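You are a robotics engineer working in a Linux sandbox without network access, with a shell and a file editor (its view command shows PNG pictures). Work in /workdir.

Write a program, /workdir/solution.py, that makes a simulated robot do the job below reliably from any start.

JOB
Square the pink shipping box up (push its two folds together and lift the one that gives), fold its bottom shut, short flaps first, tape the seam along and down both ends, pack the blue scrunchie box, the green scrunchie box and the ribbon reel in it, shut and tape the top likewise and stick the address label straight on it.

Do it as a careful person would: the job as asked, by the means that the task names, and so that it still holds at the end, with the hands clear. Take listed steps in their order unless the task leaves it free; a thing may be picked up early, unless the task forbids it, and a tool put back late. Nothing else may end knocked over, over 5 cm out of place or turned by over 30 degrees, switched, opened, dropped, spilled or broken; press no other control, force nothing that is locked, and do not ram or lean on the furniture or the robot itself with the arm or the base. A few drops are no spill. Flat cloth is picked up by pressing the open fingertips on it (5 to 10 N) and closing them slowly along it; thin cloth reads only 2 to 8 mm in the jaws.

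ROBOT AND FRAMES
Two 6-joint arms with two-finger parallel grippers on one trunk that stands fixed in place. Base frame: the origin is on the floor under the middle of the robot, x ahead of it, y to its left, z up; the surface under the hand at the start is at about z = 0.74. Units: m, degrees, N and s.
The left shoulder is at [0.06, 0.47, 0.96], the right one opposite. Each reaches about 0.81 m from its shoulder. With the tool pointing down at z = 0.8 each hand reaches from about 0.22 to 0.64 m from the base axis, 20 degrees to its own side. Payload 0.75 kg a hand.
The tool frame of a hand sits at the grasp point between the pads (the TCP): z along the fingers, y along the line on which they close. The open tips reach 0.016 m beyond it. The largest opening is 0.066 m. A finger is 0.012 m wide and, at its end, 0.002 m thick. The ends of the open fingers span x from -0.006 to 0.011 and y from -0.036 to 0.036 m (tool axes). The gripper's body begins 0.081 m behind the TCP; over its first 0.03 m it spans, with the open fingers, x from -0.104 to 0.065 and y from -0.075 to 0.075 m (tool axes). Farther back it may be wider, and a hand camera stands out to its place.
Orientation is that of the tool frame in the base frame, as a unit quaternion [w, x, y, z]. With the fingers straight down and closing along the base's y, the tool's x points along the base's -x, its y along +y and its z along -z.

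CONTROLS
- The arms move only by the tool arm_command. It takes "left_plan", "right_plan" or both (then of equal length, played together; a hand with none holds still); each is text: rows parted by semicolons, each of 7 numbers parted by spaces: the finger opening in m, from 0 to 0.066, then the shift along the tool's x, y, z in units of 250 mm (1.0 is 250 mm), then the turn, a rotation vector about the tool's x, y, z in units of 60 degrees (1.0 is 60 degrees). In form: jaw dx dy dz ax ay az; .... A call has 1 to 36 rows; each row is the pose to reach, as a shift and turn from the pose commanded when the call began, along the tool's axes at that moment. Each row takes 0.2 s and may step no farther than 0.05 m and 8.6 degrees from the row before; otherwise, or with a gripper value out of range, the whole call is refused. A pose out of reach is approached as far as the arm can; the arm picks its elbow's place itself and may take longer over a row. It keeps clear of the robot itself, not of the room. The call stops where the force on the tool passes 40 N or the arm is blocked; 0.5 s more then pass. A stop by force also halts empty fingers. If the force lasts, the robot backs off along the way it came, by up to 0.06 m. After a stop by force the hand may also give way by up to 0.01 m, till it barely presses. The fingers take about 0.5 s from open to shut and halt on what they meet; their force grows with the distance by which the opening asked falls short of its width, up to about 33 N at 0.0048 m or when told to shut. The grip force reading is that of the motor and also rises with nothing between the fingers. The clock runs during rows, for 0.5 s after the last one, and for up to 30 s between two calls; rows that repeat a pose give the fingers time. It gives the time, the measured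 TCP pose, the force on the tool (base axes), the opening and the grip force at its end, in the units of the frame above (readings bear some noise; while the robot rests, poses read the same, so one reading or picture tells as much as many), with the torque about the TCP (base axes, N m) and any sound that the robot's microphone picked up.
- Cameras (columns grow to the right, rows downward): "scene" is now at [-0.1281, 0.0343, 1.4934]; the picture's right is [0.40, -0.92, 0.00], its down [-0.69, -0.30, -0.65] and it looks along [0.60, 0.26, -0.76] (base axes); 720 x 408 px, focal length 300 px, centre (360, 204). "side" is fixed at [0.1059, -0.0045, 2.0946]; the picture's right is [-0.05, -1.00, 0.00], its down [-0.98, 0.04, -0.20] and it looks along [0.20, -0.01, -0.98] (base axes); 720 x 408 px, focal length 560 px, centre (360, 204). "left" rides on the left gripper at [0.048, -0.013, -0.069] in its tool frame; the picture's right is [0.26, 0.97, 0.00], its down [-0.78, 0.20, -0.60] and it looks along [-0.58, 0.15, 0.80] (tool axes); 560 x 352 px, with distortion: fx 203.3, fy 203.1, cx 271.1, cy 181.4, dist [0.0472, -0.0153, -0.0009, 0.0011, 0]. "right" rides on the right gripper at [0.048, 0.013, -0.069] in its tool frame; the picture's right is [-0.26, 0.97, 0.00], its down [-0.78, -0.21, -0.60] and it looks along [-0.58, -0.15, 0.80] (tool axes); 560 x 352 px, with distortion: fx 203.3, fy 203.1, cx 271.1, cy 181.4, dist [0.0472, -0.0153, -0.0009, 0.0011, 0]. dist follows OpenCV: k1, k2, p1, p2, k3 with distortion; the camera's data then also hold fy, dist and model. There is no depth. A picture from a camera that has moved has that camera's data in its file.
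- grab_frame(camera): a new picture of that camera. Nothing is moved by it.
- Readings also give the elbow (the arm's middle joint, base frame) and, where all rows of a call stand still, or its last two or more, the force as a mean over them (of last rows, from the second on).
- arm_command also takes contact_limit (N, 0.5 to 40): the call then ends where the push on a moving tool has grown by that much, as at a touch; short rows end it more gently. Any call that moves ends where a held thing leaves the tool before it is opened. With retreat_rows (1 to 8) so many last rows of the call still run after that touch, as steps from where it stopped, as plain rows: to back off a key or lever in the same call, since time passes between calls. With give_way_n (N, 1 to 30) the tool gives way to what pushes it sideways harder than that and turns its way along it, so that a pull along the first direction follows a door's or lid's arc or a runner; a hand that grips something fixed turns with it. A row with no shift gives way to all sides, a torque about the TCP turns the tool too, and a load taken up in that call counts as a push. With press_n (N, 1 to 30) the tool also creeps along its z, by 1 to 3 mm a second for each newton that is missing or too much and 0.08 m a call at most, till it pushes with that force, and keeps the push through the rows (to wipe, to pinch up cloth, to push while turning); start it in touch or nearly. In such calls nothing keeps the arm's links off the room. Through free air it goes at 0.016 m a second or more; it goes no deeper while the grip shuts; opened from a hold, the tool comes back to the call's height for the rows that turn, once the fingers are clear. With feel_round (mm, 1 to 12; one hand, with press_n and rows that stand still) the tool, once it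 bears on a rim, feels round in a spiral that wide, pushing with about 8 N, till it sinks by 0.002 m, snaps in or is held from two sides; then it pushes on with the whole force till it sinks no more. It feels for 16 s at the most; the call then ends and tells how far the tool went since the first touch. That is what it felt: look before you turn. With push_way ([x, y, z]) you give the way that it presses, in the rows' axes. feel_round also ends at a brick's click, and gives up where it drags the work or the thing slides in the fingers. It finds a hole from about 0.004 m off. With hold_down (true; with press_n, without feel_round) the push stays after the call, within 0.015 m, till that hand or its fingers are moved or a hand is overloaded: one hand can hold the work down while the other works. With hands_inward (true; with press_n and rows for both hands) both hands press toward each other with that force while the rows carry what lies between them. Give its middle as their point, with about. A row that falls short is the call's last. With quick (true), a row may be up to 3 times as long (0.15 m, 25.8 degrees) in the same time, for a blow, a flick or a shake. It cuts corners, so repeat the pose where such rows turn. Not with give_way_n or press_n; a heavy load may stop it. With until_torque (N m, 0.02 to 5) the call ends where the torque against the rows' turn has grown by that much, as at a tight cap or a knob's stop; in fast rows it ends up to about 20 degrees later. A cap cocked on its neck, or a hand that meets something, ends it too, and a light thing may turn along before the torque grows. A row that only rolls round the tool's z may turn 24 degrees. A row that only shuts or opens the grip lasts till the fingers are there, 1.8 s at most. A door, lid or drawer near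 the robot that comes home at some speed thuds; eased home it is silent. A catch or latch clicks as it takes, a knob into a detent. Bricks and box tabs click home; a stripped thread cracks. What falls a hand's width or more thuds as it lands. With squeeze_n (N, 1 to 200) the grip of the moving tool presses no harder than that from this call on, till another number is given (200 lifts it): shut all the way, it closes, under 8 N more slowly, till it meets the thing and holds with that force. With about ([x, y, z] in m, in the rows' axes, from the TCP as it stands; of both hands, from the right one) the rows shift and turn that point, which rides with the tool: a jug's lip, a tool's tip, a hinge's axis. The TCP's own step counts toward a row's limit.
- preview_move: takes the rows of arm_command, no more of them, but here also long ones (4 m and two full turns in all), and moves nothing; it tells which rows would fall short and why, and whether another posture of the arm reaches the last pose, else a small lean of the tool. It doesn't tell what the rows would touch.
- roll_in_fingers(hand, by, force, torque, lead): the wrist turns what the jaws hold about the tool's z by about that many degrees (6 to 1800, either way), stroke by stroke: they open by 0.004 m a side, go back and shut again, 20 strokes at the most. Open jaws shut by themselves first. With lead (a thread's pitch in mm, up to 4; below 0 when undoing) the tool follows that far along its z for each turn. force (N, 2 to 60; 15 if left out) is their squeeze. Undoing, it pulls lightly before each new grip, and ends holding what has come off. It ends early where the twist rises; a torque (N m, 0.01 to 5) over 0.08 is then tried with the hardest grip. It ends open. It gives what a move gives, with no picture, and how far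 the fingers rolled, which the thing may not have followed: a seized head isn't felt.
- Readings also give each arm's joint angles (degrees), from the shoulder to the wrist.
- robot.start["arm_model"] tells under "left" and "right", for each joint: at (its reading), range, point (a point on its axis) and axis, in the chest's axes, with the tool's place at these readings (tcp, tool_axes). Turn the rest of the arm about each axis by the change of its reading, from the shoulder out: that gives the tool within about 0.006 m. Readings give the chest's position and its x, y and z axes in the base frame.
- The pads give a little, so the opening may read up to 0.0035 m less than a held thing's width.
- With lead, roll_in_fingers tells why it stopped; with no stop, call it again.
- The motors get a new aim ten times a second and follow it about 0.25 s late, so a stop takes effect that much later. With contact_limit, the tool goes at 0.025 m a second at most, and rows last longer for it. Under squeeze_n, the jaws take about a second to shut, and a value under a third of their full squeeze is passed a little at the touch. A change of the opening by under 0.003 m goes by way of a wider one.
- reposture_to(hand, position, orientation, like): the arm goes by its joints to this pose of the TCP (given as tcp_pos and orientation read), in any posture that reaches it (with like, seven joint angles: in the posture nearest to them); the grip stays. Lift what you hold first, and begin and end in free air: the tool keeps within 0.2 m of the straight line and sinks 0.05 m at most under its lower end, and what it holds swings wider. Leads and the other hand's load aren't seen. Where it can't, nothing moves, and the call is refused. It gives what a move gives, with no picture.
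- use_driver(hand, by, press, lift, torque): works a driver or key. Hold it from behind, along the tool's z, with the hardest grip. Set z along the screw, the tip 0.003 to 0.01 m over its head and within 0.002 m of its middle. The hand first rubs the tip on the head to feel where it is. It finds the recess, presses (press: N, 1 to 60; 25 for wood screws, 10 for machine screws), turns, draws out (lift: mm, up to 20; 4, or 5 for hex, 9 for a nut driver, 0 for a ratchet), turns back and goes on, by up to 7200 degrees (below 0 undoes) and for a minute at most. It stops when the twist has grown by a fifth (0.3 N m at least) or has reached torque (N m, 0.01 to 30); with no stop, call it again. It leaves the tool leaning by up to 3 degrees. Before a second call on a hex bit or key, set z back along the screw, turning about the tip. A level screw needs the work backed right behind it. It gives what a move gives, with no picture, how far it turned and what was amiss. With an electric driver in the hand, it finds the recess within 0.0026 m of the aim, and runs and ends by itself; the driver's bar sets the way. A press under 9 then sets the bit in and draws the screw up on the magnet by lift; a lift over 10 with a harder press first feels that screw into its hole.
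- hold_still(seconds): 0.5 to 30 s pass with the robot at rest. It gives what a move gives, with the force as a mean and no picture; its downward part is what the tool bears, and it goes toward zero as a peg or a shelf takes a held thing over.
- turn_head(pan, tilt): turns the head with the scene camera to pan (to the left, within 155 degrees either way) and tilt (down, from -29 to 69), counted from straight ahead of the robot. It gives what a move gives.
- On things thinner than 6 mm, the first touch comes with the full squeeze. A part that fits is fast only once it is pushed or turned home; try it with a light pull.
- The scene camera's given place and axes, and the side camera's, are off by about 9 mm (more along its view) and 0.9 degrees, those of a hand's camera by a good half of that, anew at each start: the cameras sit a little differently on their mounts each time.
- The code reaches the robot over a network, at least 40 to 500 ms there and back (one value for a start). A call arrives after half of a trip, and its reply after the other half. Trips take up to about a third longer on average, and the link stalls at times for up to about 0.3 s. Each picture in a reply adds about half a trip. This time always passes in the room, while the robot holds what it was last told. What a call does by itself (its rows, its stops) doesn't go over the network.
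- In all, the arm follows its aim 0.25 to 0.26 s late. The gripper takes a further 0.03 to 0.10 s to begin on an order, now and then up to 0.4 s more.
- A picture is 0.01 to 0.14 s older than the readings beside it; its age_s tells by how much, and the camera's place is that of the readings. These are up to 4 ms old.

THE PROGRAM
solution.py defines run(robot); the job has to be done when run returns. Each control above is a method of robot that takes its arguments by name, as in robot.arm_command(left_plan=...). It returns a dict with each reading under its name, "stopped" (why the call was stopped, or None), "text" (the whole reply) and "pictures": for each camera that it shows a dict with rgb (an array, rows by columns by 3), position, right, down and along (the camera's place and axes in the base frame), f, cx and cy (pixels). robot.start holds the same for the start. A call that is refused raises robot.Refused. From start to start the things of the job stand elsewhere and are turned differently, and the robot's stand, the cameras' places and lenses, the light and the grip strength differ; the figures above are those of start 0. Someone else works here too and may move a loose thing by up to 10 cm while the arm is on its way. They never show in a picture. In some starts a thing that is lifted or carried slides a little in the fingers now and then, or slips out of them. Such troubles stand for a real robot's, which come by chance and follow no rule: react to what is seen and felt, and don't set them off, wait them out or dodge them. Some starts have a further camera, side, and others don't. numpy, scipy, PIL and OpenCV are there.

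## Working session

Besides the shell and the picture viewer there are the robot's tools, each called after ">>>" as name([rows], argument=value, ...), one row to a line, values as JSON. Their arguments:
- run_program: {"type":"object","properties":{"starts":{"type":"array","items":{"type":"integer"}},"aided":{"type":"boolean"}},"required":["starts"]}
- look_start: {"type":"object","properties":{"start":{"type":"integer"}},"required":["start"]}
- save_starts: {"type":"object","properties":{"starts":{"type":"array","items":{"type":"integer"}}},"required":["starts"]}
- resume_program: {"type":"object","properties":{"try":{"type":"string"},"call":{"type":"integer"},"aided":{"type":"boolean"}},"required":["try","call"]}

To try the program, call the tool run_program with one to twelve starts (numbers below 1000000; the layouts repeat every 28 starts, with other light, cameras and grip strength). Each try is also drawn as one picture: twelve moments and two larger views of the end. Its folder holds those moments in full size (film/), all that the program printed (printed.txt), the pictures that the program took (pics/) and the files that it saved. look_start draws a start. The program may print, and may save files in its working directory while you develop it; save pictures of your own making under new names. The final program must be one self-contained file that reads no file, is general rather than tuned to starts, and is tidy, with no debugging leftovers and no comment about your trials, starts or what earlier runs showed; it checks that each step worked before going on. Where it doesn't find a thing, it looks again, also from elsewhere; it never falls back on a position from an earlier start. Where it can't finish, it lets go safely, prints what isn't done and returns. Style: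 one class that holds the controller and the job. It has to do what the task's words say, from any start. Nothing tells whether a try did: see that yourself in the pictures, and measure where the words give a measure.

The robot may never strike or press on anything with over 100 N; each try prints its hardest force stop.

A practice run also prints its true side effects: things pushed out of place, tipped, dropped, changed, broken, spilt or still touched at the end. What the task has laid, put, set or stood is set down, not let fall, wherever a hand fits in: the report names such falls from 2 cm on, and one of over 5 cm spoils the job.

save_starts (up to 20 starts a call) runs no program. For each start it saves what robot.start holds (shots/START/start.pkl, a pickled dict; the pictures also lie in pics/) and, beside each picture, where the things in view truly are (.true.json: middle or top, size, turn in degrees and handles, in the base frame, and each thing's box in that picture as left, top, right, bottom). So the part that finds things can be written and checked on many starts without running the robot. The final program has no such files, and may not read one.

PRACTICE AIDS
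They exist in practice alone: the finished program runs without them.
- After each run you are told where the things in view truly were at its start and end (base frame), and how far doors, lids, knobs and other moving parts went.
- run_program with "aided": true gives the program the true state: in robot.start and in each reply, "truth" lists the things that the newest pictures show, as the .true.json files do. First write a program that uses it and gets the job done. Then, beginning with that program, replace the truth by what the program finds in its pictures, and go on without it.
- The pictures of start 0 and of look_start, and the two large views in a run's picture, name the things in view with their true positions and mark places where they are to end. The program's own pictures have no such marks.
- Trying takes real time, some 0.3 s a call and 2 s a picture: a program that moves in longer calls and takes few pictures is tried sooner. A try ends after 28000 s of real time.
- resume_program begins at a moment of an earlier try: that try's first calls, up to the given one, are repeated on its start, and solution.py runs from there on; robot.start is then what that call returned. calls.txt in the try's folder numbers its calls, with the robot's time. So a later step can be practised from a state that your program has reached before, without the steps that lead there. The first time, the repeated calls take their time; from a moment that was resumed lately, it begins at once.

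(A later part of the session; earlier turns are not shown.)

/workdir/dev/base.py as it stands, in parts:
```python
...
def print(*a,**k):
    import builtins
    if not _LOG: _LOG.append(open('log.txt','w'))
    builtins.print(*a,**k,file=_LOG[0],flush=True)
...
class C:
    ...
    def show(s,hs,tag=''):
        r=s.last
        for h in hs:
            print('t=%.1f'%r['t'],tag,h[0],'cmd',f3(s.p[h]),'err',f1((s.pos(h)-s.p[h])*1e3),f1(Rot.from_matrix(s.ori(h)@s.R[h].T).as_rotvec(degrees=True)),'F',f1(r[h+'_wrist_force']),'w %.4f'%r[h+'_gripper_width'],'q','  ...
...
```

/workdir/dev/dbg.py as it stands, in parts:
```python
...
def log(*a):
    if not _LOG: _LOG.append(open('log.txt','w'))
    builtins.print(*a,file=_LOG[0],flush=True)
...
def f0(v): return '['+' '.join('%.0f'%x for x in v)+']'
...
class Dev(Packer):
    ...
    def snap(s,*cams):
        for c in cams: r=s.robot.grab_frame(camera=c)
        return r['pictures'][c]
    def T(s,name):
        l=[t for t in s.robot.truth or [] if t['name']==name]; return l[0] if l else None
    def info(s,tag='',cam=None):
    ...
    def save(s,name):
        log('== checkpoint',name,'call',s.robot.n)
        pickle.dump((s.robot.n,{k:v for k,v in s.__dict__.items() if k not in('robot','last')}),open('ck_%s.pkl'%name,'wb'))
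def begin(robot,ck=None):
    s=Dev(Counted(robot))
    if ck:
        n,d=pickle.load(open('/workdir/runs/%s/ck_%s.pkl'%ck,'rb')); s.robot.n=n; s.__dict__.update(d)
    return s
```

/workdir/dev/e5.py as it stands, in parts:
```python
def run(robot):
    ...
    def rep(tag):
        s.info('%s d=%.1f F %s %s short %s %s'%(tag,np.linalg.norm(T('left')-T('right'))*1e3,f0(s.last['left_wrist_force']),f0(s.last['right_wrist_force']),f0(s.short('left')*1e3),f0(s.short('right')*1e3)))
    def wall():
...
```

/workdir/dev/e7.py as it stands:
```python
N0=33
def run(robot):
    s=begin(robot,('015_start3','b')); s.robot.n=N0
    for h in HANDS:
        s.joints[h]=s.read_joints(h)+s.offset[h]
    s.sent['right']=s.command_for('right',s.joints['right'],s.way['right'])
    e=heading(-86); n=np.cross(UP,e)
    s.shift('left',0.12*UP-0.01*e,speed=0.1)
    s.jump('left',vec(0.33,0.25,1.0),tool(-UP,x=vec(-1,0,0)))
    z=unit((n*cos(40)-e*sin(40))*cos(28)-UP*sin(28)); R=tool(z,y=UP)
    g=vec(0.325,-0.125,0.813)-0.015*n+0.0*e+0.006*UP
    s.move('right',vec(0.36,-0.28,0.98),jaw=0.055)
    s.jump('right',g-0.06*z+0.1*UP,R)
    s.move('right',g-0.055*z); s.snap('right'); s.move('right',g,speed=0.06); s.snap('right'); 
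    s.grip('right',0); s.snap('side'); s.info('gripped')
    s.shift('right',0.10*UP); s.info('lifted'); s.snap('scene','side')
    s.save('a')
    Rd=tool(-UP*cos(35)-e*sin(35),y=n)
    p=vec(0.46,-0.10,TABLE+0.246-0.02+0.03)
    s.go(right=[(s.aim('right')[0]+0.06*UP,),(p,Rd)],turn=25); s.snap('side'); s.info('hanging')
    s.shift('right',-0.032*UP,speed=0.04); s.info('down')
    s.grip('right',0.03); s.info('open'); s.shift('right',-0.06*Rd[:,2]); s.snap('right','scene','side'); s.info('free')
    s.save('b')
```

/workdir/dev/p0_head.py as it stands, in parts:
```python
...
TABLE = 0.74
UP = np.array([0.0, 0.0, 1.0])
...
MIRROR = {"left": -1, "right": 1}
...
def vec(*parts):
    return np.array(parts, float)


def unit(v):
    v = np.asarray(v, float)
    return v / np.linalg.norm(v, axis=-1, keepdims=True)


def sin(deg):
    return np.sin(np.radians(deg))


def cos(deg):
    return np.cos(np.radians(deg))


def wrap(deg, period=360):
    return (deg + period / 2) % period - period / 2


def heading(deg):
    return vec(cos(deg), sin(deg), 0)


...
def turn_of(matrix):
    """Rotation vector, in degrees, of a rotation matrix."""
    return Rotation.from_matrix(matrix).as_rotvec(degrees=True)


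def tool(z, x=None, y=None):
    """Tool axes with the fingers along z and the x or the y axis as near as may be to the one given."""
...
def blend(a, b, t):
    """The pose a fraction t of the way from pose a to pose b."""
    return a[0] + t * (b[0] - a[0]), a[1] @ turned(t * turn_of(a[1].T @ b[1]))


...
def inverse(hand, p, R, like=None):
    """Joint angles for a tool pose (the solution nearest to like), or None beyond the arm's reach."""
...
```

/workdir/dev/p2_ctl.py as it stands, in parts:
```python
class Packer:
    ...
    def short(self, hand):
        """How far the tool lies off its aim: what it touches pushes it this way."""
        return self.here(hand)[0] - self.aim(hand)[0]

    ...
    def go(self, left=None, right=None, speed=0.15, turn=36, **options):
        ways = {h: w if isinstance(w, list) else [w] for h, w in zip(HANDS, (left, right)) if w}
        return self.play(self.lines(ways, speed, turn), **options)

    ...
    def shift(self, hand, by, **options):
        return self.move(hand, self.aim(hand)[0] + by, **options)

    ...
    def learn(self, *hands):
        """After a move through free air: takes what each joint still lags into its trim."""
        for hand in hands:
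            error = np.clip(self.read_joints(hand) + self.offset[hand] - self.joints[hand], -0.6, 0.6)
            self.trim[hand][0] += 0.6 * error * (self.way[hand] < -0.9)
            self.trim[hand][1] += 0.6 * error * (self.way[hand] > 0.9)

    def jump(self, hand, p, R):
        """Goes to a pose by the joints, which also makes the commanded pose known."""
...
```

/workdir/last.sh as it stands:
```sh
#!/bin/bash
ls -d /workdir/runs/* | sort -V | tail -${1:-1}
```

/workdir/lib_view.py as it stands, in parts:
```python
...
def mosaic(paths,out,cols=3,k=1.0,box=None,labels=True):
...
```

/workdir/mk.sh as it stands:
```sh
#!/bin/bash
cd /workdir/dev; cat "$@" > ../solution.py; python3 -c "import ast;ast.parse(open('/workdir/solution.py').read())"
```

View /workdir/tmp/a.png

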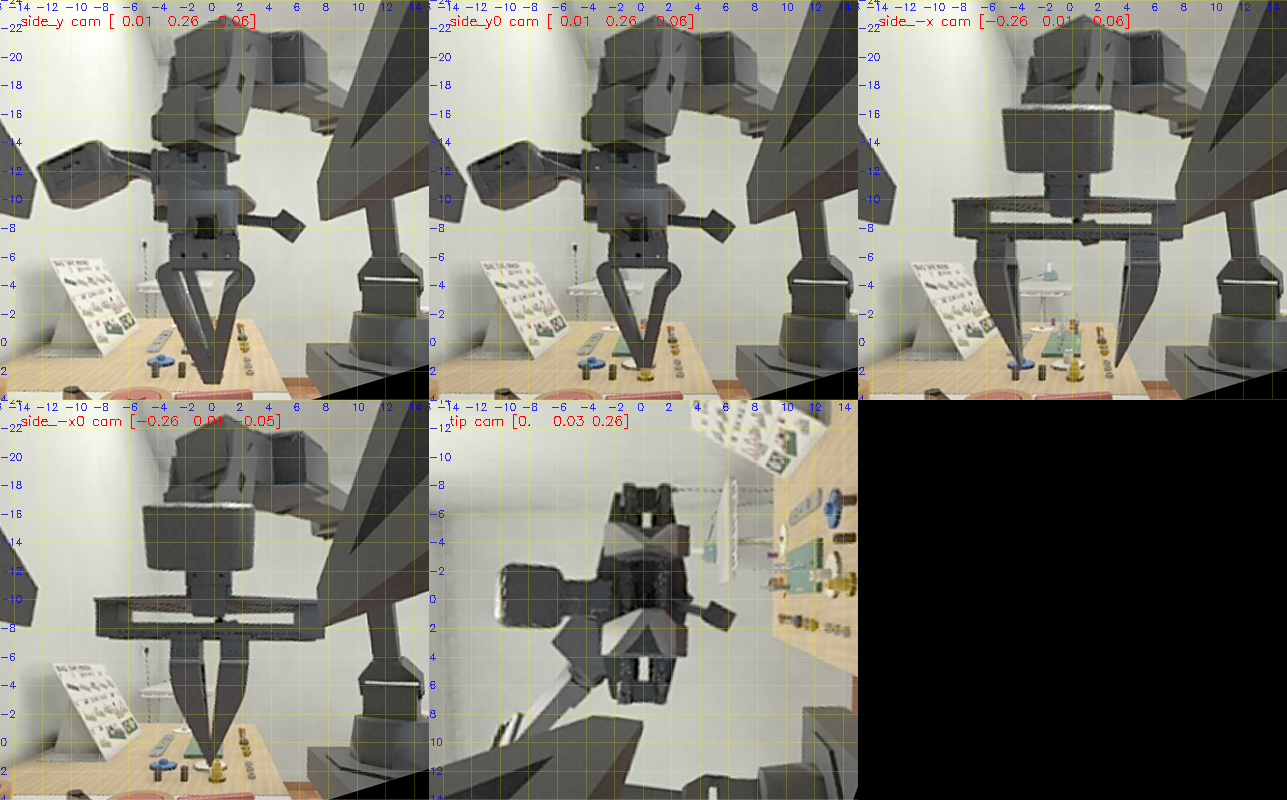

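```bash
cd /workdir/dev
cat > geo.py <<'EOF'
import itertools
def hand_points(hand,jaw=0.0):
    def block(x,y,z,n=(3,3,2)): return [p for p in itertools.product(np.linspace(*x,n[0]),np.linspace(*y,n[1]),np.linspace(*z,n[2]))]
    P=[]
    for sd in(-1,1):
        for z,x0,x1,t in((0.016,-0.002,0.009,0.002),(0.0,-0.007,0.013,0.008),(-0.02,-0.016,0.019,0.017),(-0.045,-0.033,0.027,0.026),(-0.07,-0.025,0.025,0.026)):
            P+=[(x,sd*(jaw/2+y),z) for x in(x0,x1) for y in(0,t)]
    P+=block((-0.025,0.022),(-0.075,0.075),(-0.104,-0.081),(2,7,2))
    P+=block((-0.04,0.02),(-0.025,0.025),(-0.22,-0.104),(2,2,5))
    P+=block((-0.112,-0.05),(-0.022,0.022),(-0.14,-0.095),(3,2,2))
    c=0.013*MIRROR[hand]
    P+=block((0.035,0.065),(c-0.012,c+0.012),(-0.09,-0.069),(2,2,2))
    return np.array(P)
def platform_gap(P):
    dx=P[:,0]-0.19; dz=P[:,2]-0.838
    return float(np.min(np.where((dx>0)&(dz>0),np.hypot(dx,dz),np.maximum(dx,dz))))
def check(hand,p,R,jaw=0.0,like=None):
    P=p+hand_points(hand,jaw)@R.T
    q=inverse(hand,p,R,like)
    return 'q %s platform %.0f table %.0f'%(None if q is None else np.round(q).astype(int).tolist(),1e3*platform_gap(P),1e3*(P[:,2].min()-TABLE))
EOF
cat > t1.py <<'EOF'
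exec(open('p0_head.py').read()); exec(open('geo.py').read())
e=heading(-86); n=np.cross(UP,e)
g=vec(0.325,-0.125,0.813)-0.015*n+0.006*UP
for sg in(1,-1):
  for yaw in(40,55,65):
    for pitch in(15,28):
        z=unit((n*cos(yaw)-e*sin(yaw))*cos(pitch)-UP*sin(pitch)); R=tool(z,y=sg*UP)
        print(sg,yaw,pitch,check('right',g,R,0.04),'|',check('right',g-0.04*z,R,0.04))
for sg in(1,-1): print(check('right',vec(0.46,-0.1,0.97),tool(-UP*cos(55)-e*sin(55),y=sg*n)))
EOF
python3 t1.py
```

```text
1 40 15 q [62, 35, 142, -162, 72, -91] platform -1 table 28 | q [66, 32, 150, -159, 77, -89] platform -9 table 38
1 40 28 q [61, 26, 141, -160, 49, -95] platform 13 table 51 | q [64, 19, 148, -157, 50, -95] platform -12 table 70
1 55 15 q [50, 35, 143, 171, 73, -90] platform 8 table 28 | q [48, 33, 151, 169, 78, -91] platform 9 table 38
1 55 28 q [50, 25, 142, 170, 49, -87] platform 34 table 51 | q [49, 19, 149, 169, 50, -87] platform 18 table 70
1 65 15 q [42, 35, 141, 153, 71, -88] platform 27 table 28 | q [37, 32, 148, 148, 75, -90] platform 21 table 38
1 65 28 q [44, 26, 140, 150, 49, -82] platform 39 table 51 | q [40, 19, 147, 146, 50, -81] platform 41 table 70
-1 40 15 q [62, 35, 142, -162, 72, 89] platform -16 table 28 | q [66, 32, 150, -159, 77, 91] platform -11 table 38
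-1 40 28 q [61, 26, 141, -160, 49, 85] platform 6 table 51 | q [64, 19, 148, -157, 50, 85] platform -14 table 70
-1 55 15 q [50, 35, 143, 171, 73, 90] platform -16 table 28 | q [48, 33, 151, 169, 78, 89] platform -5 table 38
-1 55 28 q [50, 25, 142, 170, 49, 93] platform 6 table 51 | q [49, 19, 149, 169, 50, 93] platform 15 table 70
-1 65 15 q [42, 35, 141, 153, 71, 92] platform -16 table 28 | q [37, 32, 148, 148, 75, 90] platform -5 table 38
-1 65 28 q [44, 26, 140, 150, 49, 98] platform 6 table 51 | q [40, 19, 147, 146, 50, 99] platform 25 table 70
q [27, 26, 87, 62, 59, 82] platform 256 table 193
q [27, 26, 87, 62, 59, -98] platform 257 table 213
```

```bash
cd /workdir/dev; cat >> geo.py <<'EOF'
def flip(q): return vec(*q[:3],wrap(q[3]+180),-q[4],wrap(q[5]+180))
def path(hand,poses,flipped=False,jaw=0.02,q=None,step=0.02):
    """joint path through poses; returns summary"""
    if q is None:
        q=inverse(hand,*poses[0])
        if q is None: return 'unreachable 0'
        if flipped: q=flip(q)
    Q=[q]; gap=9; tab=9; H=hand_points(hand,jaw); rate=0; reach=0
    for k,(a,b) in enumerate(zip(poses,poses[1:])):
        n=int(np.ceil(max(np.linalg.norm(a[0]-b[0])/step,np.linalg.norm(turn_of(a[1].T@b[1]))/4,1)))
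        for i in range(n+1):
            p,R=blend(a,b,i/n); q2=inverse(hand,p,R,q)
            if q2 is None: return 'unreachable leg %d'%k
            q2=q+wrap(q2-q); rate=max(rate,np.abs(q2-q).max()); q=q2; Q.append(q)
            P=p+H@R.T; gap=min(gap,platform_gap(P)); tab=min(tab,P[:,2].min()-TABLE)
    Q=np.array(Q)
    return 'lo %s hi %s |q5|min %.0f step %.0f platform %.0f table %.0f'%(Q.min(0).round().astype(int).tolist(),Q.max(0).round().astype(int).tolist(),np.abs(Q[:,4]).min(),rate,gap*1e3,tab*1e3)
EOF
cat > t1.py <<'EOF'
exec(open('p0_head.py').read()); exec(open('geo.py').read())
e=heading(-86); n=np.cross(UP,e)
g=vec(0.325,-0.125,0.813)-0.015*n+0.006*UP
for sg in(1,-1):
  for fl in(0,1):
    yaw,pitch=55,28
    z=unit((n*cos(yaw)-e*sin(yaw))*cos(pitch)-UP*sin(pitch)); R=tool(z,y=sg*UP)
    Rd=tool(-UP*cos(55)-e*sin(55),y=sg*n)
    print(sg,fl,path('right',[(g-0.04*z,R),(g,R),(g+0.16*UP,R),(vec(0.46,-0.1,0.99),Rd)],fl))
EOF
python3 t1.py
```

```text
1 0 lo [27, -8, 86, 60, 13, -87] hi [50, 25, 149, 170, 60, 85] |q5|min 13 step 18 platform 18 table 51
1 1 lo [27, -8, 86, -120, -60, 93] hi [50, 25, 149, -10, -13, 265] |q5|min 13 step 18 platform 18 table 51
-1 0 lo [27, -8, 86, 60, 13, 93] hi [50, 25, 149, 170, 60, 265] |q5|min 13 step 18 platform 6 table 51
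-1 1 lo [27, -8, 86, -120, -60, -87] hi [50, 25, 149, -10, -13, 85] |q5|min 13 step 18 platform 6 table 51
```

```bash
cd /workdir/dev; python3 - <<'EOF'
s=open('e7.py').read()
s=s.replace("cos(40)-e*sin(40)","cos(60)-e*sin(60)").replace("g-0.06*z+0.1*UP","g-0.05*z+0.1*UP").replace("g-0.055*z","g-0.05*z-0.008*UP").replace("cos(35)-e*sin(35),y=n","cos(60)-e*sin(60),y=n").replace("-0.015*n+0.0*e+0.006*UP","-0.018*n+0.0*e+0.003*UP")
open('e7.py','w').write(s)
EOF
../mk.sh p0_head.py p2_ctl.py dbg.py e7.py
```

```text
(no output)
```

>>> resume_program(try="015_start3", call=33, aided=true)

```text
start 3: the program ran to its end; ended at 77 s after 21 calls; force stops 0; side effects: none; picture: runs/021_start3/film.png
truly, at the start (base frame, m): pink shipping box middle [0.402, 0.024, 0.742], turned -85.0 degrees; scrunchie box middle [0.341, 0.204, 0.757], turned -80.0 degrees; pink shipping box inside top [0.36, 0.02, 0.818], turned -85.0 degrees; scrunchie box middle [0.426, 0.267, 0.757], turned -85.0 degrees; ribbon reel middle [0.524, 0.184, 0.753], turned -153.0 degrees; address label middle [0.596, 0.204, 0.816], turned -77.0 degrees; pink shipping box left bottom flap middle [0.317, 0.047, 0.748], turned to 0.0 degrees (shut 90.0, open 0.0); pink shipping box front bottom flap middle [0.316, 0.017, 0.742], turned to 0.0 degrees (shut 90.0, open 0.0); pink shipping box back bottom flap middle [0.328, -0.133, 0.751], turned to 0.0 degrees (shut 90.0, open 0.0); pink shipping box left wall middle [0.399, 0.054, 0.748], turned to 2.0 degrees (shut 90.0, open 0.0); pink shipping box back wall middle [0.414, -0.126, 0.751], turned to 178.0 degrees (shut 90.0, open 0.0); pink shipping box left top flap middle [0.481, 0.06, 0.748], turned to 0.0 degrees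 (shut 90.0, open 0.0); pink shipping box front top flap middle [0.488, 0.031, 0.742], turned to 0.0 degrees (shut 90.0, open 0.0); pink shipping box back top flap middle [0.5, -0.119, 0.751], turned to 0.0 degrees (shut 90.0, open 0.0); label feeder middle [0.647, 0.216, 0.777], turned -77.0 degrees; yellow rag middle [0.543, 0.608, 0.863], its own corners [[0.454, 0.68, 0.863], [0.472, 0.523, 0.863], [0.628, 0.538, 0.866], [0.611, 0.694, 0.863]], 100% lying open
truly, at the end (base frame, m): pink shipping box middle [0.38, 0.003, 0.864], turned -88.0 degrees; scrunchie box middle [0.338, 0.217, 0.757], turned -80.0 degrees; pink shipping box inside top [0.457, 0.005, 0.906], turned -88.0 degrees; scrunchie box middle [0.426, 0.267, 0.757], turned -85.0 degrees; ribbon reel middle [0.524, 0.184, 0.753], turned -153.0 degrees; address label middle [0.596, 0.204, 0.816], turned -77.0 degrees; pink shipping box back bottom flap middle [0.456, -0.129, 0.95], turned to -0.7 degrees (shut 90.0, open 0.0); pink shipping box right bottom flap middle [0.419, -0.169, 0.946], turned to -1.4 degrees (shut 90.0, open 0.0); pink shipping box back wall middle [0.456, -0.129, 0.864], turned to 153.2 degrees (shut 90.0, open 0.0); pink shipping box right wall middle [0.42, -0.169, 0.864], turned to 26.8 degrees (shut 90.0, open 0.0); pink shipping box front bottom flap middle [0.38, 0.003, 0.95], turned to 0.4 degrees (shut 90.0, open 0.0); pink shipping box left bottom flap middle [0.416, 0.043, 0.946], turned to -0.0 degrees (shut 90.0, open 0.0); pink shipping box back top flap middle [0.455, -0.129, 0.778], turned to 1.1 degrees (shut 90.0, open 0.0); pink shipping box right top flap middle [0.419, -0.169, 0.782], turned to -1.4 degrees (shut 90.0, open 0.0); pink shipping box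 left wall middle [0.416, 0.043, 0.864], turned to 26.8 degrees (shut 90.0, open 0.0); pink shipping box front top flap middle [0.381, 0.003, 0.778], turned to 1.4 degrees (shut 90.0, open 0.0)
truly, parts that move: pink shipping box left bottom flap turns from 90 (shut) to 0 (open) degrees: 0 at the start, 0 to 0 on the way, -0 at the end; pink shipping box front bottom flap turns from 90 (shut) to 0 (open) degrees: 0 at the start, 0 to 0.4 on the way, 0.4 at the end; pink shipping box back bottom flap turns from 90 (shut) to 0 (open) degrees: 0 at the start, -9.3 to 0 on the way, -0.7 at the end; pink shipping box left wall turns from 90 (shut) to 0 (open) degrees: 2 at the start, 2 to 26.9 on the way, 26.8 at the end; pink shipping box back wall turns from 90 (shut) to 0 (open) degrees: 178 at the start, 153.1 to 178 on the way, 153.2 at the end; pink shipping box left top flap turns from 90 (shut) to 0 (open) degrees: 0 at the start, -0.7 to 0 on the way, -0.7 at the end; pink shipping box front top flap turns from 90 (shut) to 0 (open) degrees: 0 at the start, 0 to 1.4 on the way, 1.4 at the end; pink shipping box back top flap turns from 90 (shut) to 0 (open) degrees: 0 at the start, 0 to 5.1 on the way, 1.1 at the end
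```

```bash
cd /workdir; cat > show.sh <<'EOF'
#!/bin/bash
# show.sh [pattern] [cols] [scale]: log of the newest run and a mosaic of its pictures in tmp/a.png
cd /workdir; R=$(./last.sh); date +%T; cut -c1-330 $R/log.txt | tail -${N:-60}
python3 -c "
from lib_view import *
import re
f=[x for x in sorted(glob.glob('$R/pics/*.png')) if re.search('${1:-.}',x.split('/')[-1]) and '/000_' not in x][-${M:-6}:]
if f: mosaic(f,'tmp/a.png',${2:-3},${3:-0.9})
"
EOF
chmod +x show.sh; ./show.sh 'scene|right'
```

```text
11:59:48
    gripped BOX [0.400 0.034 0.766] yaw -82.0 tilt 13 red tape gun [0.446, -0.415, 0.769] yaw 11.0 tilt 0 Bb=-9 Fb=0.4 Rb=-4.5 Ft=0.4 Lw=2
    lifted BOX [0.384 0.003 0.797] yaw -79.0 tilt 23 red tape gun [0.446, -0.415, 0.769] yaw 11.0 tilt 0 Bb=-5.7 Fb=0.4 Rb=-1.9 Ft=1.4 Lt=-0.6 Lw=14.5
== checkpoint a call 46
    hanging BOX [0.384 0.044 0.886] yaw -86.0 tilt 89 Bb=-2.1 Fb=0.4 Rb=-1.5 Ft=1.4 Lw=23.4
    down BOX [0.389 0.046 0.872] yaw -86.0 tilt 87 Bb=-3.7 Fb=0.4 Rb=-1.2 Bt=5.1 Ft=1.4 Rt=-3.2 Lw=23.6
    open BOX [0.381 0.044 0.869] yaw -87.0 tilt 86 Bb=-9.3 Fb=0.4 Rb=-4.5 Bt=3.5 Ft=1.4 Rt=-1.6 Lw=26.8
    free BOX [0.380 0.003 0.864] yaw -88.0 tilt 90 Bb=-0.7 Fb=0.4 Rb=-1.4 Bt=1.1 Ft=1.4 Rt=-1.4 Lw=26.8
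== checkpoint b call 54
```

View /workdir/tmp/a.png

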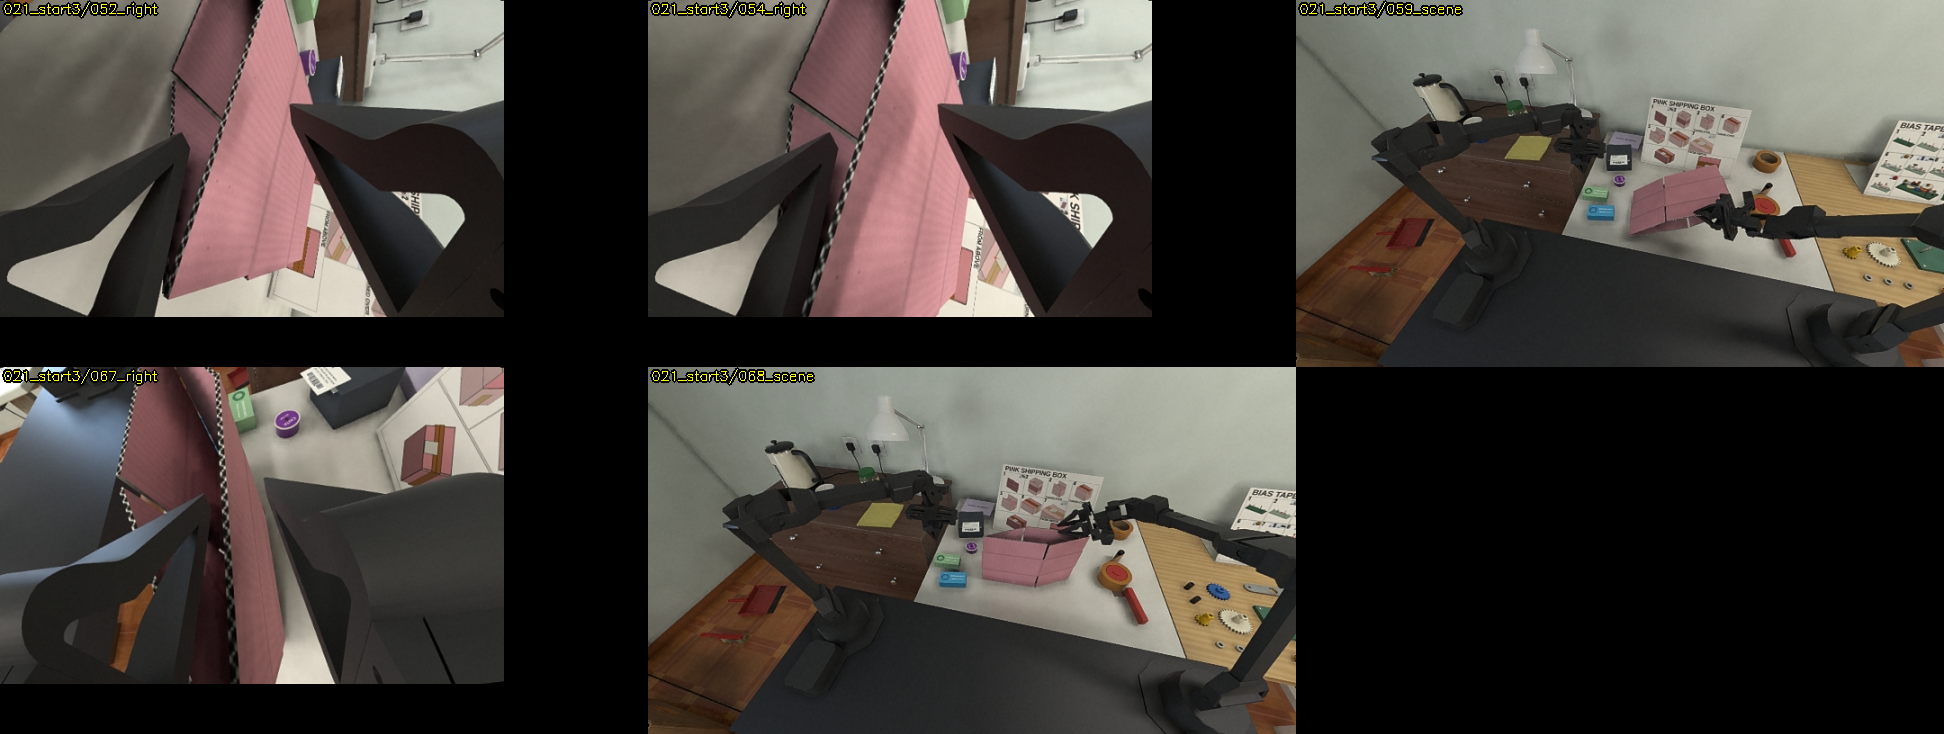

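```bash
cd /workdir/dev
cat > e9.py <<'EOF'
def run(robot):
    s=begin(robot,('021_start3','b')); s.verbose=False
    s.snap('side')
    b=s.T('pink shipping box'); e=heading(b['yaw']); n=np.cross(UP,e); c=vec(*b['centre'])
    def wall():
        for nm in('left wall','right wall','back wall'):
            w=s.T('pink shipping box '+nm)
            if w: return w['now'] if nm!='back wall' else 180-w['now']
    A=c-0.105*e+0.002*n; C=A+0.21*e+0.15*(cos(26.8)*e+sin(26.8)*n)
    m=(A+C)/2; d=unit(C-A)
    diag=lambda th: np.sqrt(0.21**2+0.15**2+2*0.21*0.15*cos(th))
    RL=tool(d*cos(25)-UP*sin(25),x=-UP); RR=tool(-d*cos(25)-UP*sin(25),x=-UP)
    def P(th,out=0.0):
        k=diag(th)/2+0.002+out+0.016*cos(25)-0.010/np.tan(np.radians(th/2))
        return (m-k*d+0.007*UP,RL,0.02),(m+k*d+0.007*UP,RR,0.02)
    s.shift('right',0.08*UP)
    a,b=P(27,0.05)
    s.jump('left',a[0]+0.15*UP-0.03*d,RL); s.jump('right',b[0]+0.15*UP+0.03*d,RR)
    s.go(left=a,right=b); s.learn('left','right'); s.snap('left','right','side')
    def seq(ps,speed=0.06): return s.go(left=[p[0] for p in ps],right=[p[1] for p in ps],speed=speed)
    def rep(tag): s.info('%s short %s %s'%(tag,f0(s.short('left')*1e3),f0(s.short('right')*1e3)))
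    seq([P(27)]); rep('touch')
    for th in(90,110,130,145):
        m[0]-=0.004
        seq([P(t) for t in np.linspace(wall(),th,4)]); rep('to %d'%th)
        if th==145: s.snap('scene','side')
        seq([P(t) for t in np.linspace(th,th-58,4)]+[P(th-58,0.012)]); rep('   free')
    s.snap('scene','side')
    s.save('a')
EOF
../mk.sh p0_head.py p2_ctl.py dbg.py e9.py
```

```text
(no output)
```

>>> resume_program(try="021_start3", call=54, aided=true)

```text
start 3: the program ran to its end; ended at 109 s after 21 calls; force stops 5, the hardest at 40 N; side effects: order box is still touched; order box right is still touched; order box back is still touched; order box front bottom is still touched; picture: runs/022_start3/film.png
truly, at the start (base frame, m): pink shipping box middle [0.402, 0.024, 0.742], turned -85.0 degrees; scrunchie box middle [0.341, 0.204, 0.757], turned -80.0 degrees; pink shipping box inside top [0.36, 0.02, 0.818], turned -85.0 degrees; scrunchie box middle [0.426, 0.267, 0.757], turned -85.0 degrees; ribbon reel middle [0.524, 0.184, 0.753], turned -153.0 degrees; address label middle [0.596, 0.204, 0.816], turned -77.0 degrees; pink shipping box left bottom flap middle [0.317, 0.047, 0.748], turned to 0.0 degrees (shut 90.0, open 0.0); pink shipping box front bottom flap middle [0.316, 0.017, 0.742], turned to 0.0 degrees (shut 90.0, open 0.0); pink shipping box back bottom flap middle [0.328, -0.133, 0.751], turned to 0.0 degrees (shut 90.0, open 0.0); pink shipping box left wall middle [0.399, 0.054, 0.748], turned to 2.0 degrees (shut 90.0, open 0.0); pink shipping box back wall middle [0.414, -0.126, 0.751], turned to 178.0 degrees (shut 90.0, open 0.0); pink shipping box left top flap middle [0.481, 0.06, 0.748],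 turned to 0.0 degrees (shut 90.0, open 0.0); pink shipping box front top flap middle [0.488, 0.031, 0.742], turned to 0.0 degrees (shut 90.0, open 0.0); pink shipping box back top flap middle [0.5, -0.119, 0.751], turned to 0.0 degrees (shut 90.0, open 0.0); label feeder middle [0.647, 0.216, 0.777], turned -77.0 degrees; yellow rag middle [0.543, 0.608, 0.863], its own corners [[0.454, 0.68, 0.863], [0.472, 0.523, 0.863], [0.628, 0.538, 0.866], [0.611, 0.694, 0.863]], 100% lying open
truly, at the end (base frame, m): pink shipping box middle [0.408, -0.002, 0.864], turned -81.0 degrees; scrunchie box middle [0.338, 0.217, 0.757], turned -80.0 degrees; pink shipping box inside top [0.484, 0.01, 0.907], turned -81.0 degrees; scrunchie box middle [0.426, 0.267, 0.757], turned -85.0 degrees; ribbon reel middle [0.524, 0.184, 0.753], turned -153.0 degrees; address label middle [0.596, 0.204, 0.816], turned -77.0 degrees; pink shipping box right wall middle [0.448, -0.177, 0.864], turned to 8.9 degrees (shut 90.0, open 0.0); pink shipping box left wall middle [0.418, 0.031, 0.864], turned to 8.9 degrees (shut 90.0, open 0.0); pink shipping box back wall middle [0.458, -0.144, 0.864], turned to 171.1 degrees (shut 90.0, open 0.0); pink shipping box right bottom flap middle [0.447, -0.178, 0.946], turned to -0.4 degrees (shut 90.0, open 0.0); pink shipping box left bottom flap middle [0.418, 0.031, 0.947], turned to -0.0 degrees (shut 90.0, open 0.0); pink shipping box left top flap middle [0.42, 0.032, 0.782], turned to -0.7 degrees (shut 90.0, open 0.0); pink shipping box right top flap middle [0.448, -0.177, 0.781], turned to -1.5 degrees (shut 90.0, open 0.0); pink shipping box back bottom flap middle [0.457, -0.144, 0.95], turned to 0.7 degrees (shut 90.0, open 0.0); pink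 shipping box front bottom flap middle [0.407, -0.002, 0.95], turned to -1.0 degrees (shut 90.0, open 0.0); pink shipping box front top flap middle [0.406, -0.002, 0.778], turned to -4.4 degrees (shut 90.0, open 0.0)
truly, parts that move: pink shipping box left bottom flap turns from 90 (shut) to 0 (open) degrees: 0 at the start, 0 to 0 on the way, -0 at the end; pink shipping box front bottom flap turns from 90 (shut) to 0 (open) degrees: 0 at the start, -1 to 0.4 on the way, -1 at the end; pink shipping box back bottom flap turns from 90 (shut) to 0 (open) degrees: 0 at the start, -9.3 to 1.3 on the way, 0.7 at the end; pink shipping box left wall turns from 90 (shut) to 0 (open) degrees: 2 at the start, 2 to 26.9 on the way, 8.9 at the end; pink shipping box back wall turns from 90 (shut) to 0 (open) degrees: 178 at the start, 153.1 to 178 on the way, 171.1 at the end; pink shipping box left top flap turns from 90 (shut) to 0 (open) degrees: 0 at the start, -0.7 to 0 on the way, -0.7 at the end; pink shipping box front top flap turns from 90 (shut) to 0 (open) degrees: 0 at the start, -4.9 to 1.4 on the way, -4.4 at the end; pink shipping box back top flap turns from 90 (shut) to 0 (open) degrees: 0 at the start, 0 to 5.1 on the way, 0.3 at the end
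```

```bash
cd /workdir; M=8 ./show.sh 'scene|right|left' 2 0.9
```

```text
12:03:31
    touch short [1 1 -0] [2 -3 3] BOX [0.389 0.003 0.864] yaw -82.0 tilt 90 Bb=-0.7 Fb=0.4 Rb=-1.1 Bt=0.6 Lt=-0.7 Rt=-1.1 Lw=15.1
    to 90 short [-1 1 0] [0 -2 2] BOX [0.389 -0.001 0.864] yaw -80.0 tilt 90 Bb=-0.7 Fb=0.4 Rb=-1 Bt=0.3 Lt=-0.7 Rt=-1.1 Lw=10.3
       free short [1 -3 3] [-1 1 3] BOX [0.395 -0.028 0.865] yaw -80.0 tilt 90 Bb=-0.7 Fb=0.4 Rb=-1 Bt=0.3 Lt=-0.7 Rt=-1.1 Lw=10.3
#66 t98 l [0.384 0.050 0.871] e [16.6 -2.6 0.3] [-0.3 0.6 1.9] F [5 -6 -0] w20.3 q [41 30 112 120 38 -144]
#66 t98 r [0.436 -0.175 0.871] e [14.7 -12.5 1.8] [-0.5 -0.2 -2.8] F [-1 -3 0] w19.6 q [15 36 99 71 69 -130]
   >> stopped in row 8 (left hand): the force on the tool passed its limit at 40 N (the readings are from after the stop); the commanded pose is now the measured one
    to 110 short [-0 0 -0] [-1 -0 0] BOX [0.400 0.001 0.864] yaw -80.0 tilt 89 Bb=-0.6 Rb=-0.5 Ft=-4 Lt=-0.7 Rt=-1 Lw=6.5
       free short [-4 2 -2] [-4 6 -3] BOX [0.391 -0.030 0.864] yaw -81.0 tilt 90 Bb=-0.6 Rb=-0.5 Bt=0.3 Lt=-0.7 Rt=-1 Lw=9.7
#68 t102 l [0.385 0.028 0.871] e [7.8 22.8 0.1] [0.1 0.9 2.0] F [6 -6 2] w20.2 q [41 29 114 121 38 -145]
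#68 t102 r [0.427 -0.153 0.871] e [18.1 -31.6 0.8] [-0.1 -0.2 -2.5] F [1 -3 1] w19.8 q [16 36 100 72 68 -131]
   >> stopped in row 8 (left hand): the force on the tool passed its limit at 40 N (the readings are from after the stop); the commanded pose is now the measured one
    to 130 short [-0 0 0] [0 -0 1] BOX [0.393 0.003 0.864] yaw -80.0 tilt 90 Bb=1.3 Fb=-0.2 Rb=-0.6 Ft=-2.1 Lt=-0.7 Rt=-1.4 Lw=9
#69 t104 l [0.369 0.095 0.871] e [26.7 -44.7 0.5] [-0.1 1.2 2.6] F [-1 2 1] w20.3 q [41 30 113 121 38 -145]
#69 t104 r [0.443 -0.220 0.871] e [4.2 35.1 0.8] [-0.1 -0.2 -3.2] F [-4 -2 1] w20.0 q [16 36 100 72 68 -131]
   >> stopped in row 4 (left hand): the force on the tool passed its limit at 40 N (the readings are from after the stop); the commanded pose is now the measured one
       free short [-0 0 1] [-0 -0 1] BOX [0.396 0.003 0.864] yaw -81.0 tilt 90 Bb=1 Fb=-0.3 Rb=-0.6 Ft=-3.2 Lt=-0.7 Rt=-1.5 Lw=9.2
#70 t106 l [0.385 0.010 0.871] e [19.6 36.1 0.3] [-0.2 1.5 3.8] F [6 -6 -1] w20.3 q [41 30 111 122 37 -144]
#70 t106 r [0.419 -0.135 0.871] e [35.6 -54.2 0.9] [-0.4 -0.0 -5.7] F [1 -2 0] w19.8 q [15 35 101 73 67 -130]
   >> stopped in row 4 (left hand): the force on the tool passed its limit at 40 N (the readings are from after the stop); the commanded pose is now the measured one
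    to 145 short [-0 1 0] [-0 -0 0] BOX [0.405 -0.001 0.864] yaw -80.0 tilt 90 Bb=1 Fb=-0.4 Rb=-0.6 Ft=-4.3 Lt=-0.7 Rt=-1.5 Lw=7.7
#73 t108 l [0.368 0.084 0.871] e [40.5 -39.3 0.9] [-0.4 1.5 4.4] F [4 -0 0] w20.3 q [41 31 111 122 36 -144]
#73 t108 r [0.436 -0.209 0.871] e [20.7 18.6 0.9] [-0.2 -0.4 -6.3] F [-3 -2 1] w20.2 q [15 35 101 74 66 -131]
   >> stopped in row 5 (left hand): the force on the tool passed its limit at 40 N (the readings are from after the stop); the commanded pose is now the measured one
       free short [-0 0 0] [-0 -0 0] BOX [0.408 -0.002 0.864] yaw -81.0 tilt 89 Bb=0.7 Fb=-0.6 Rb=-0.4 Ft=-4.9 Lt=-0.7 Rt=-1.5 Lw=8.9
== checkpoint a call 75
```

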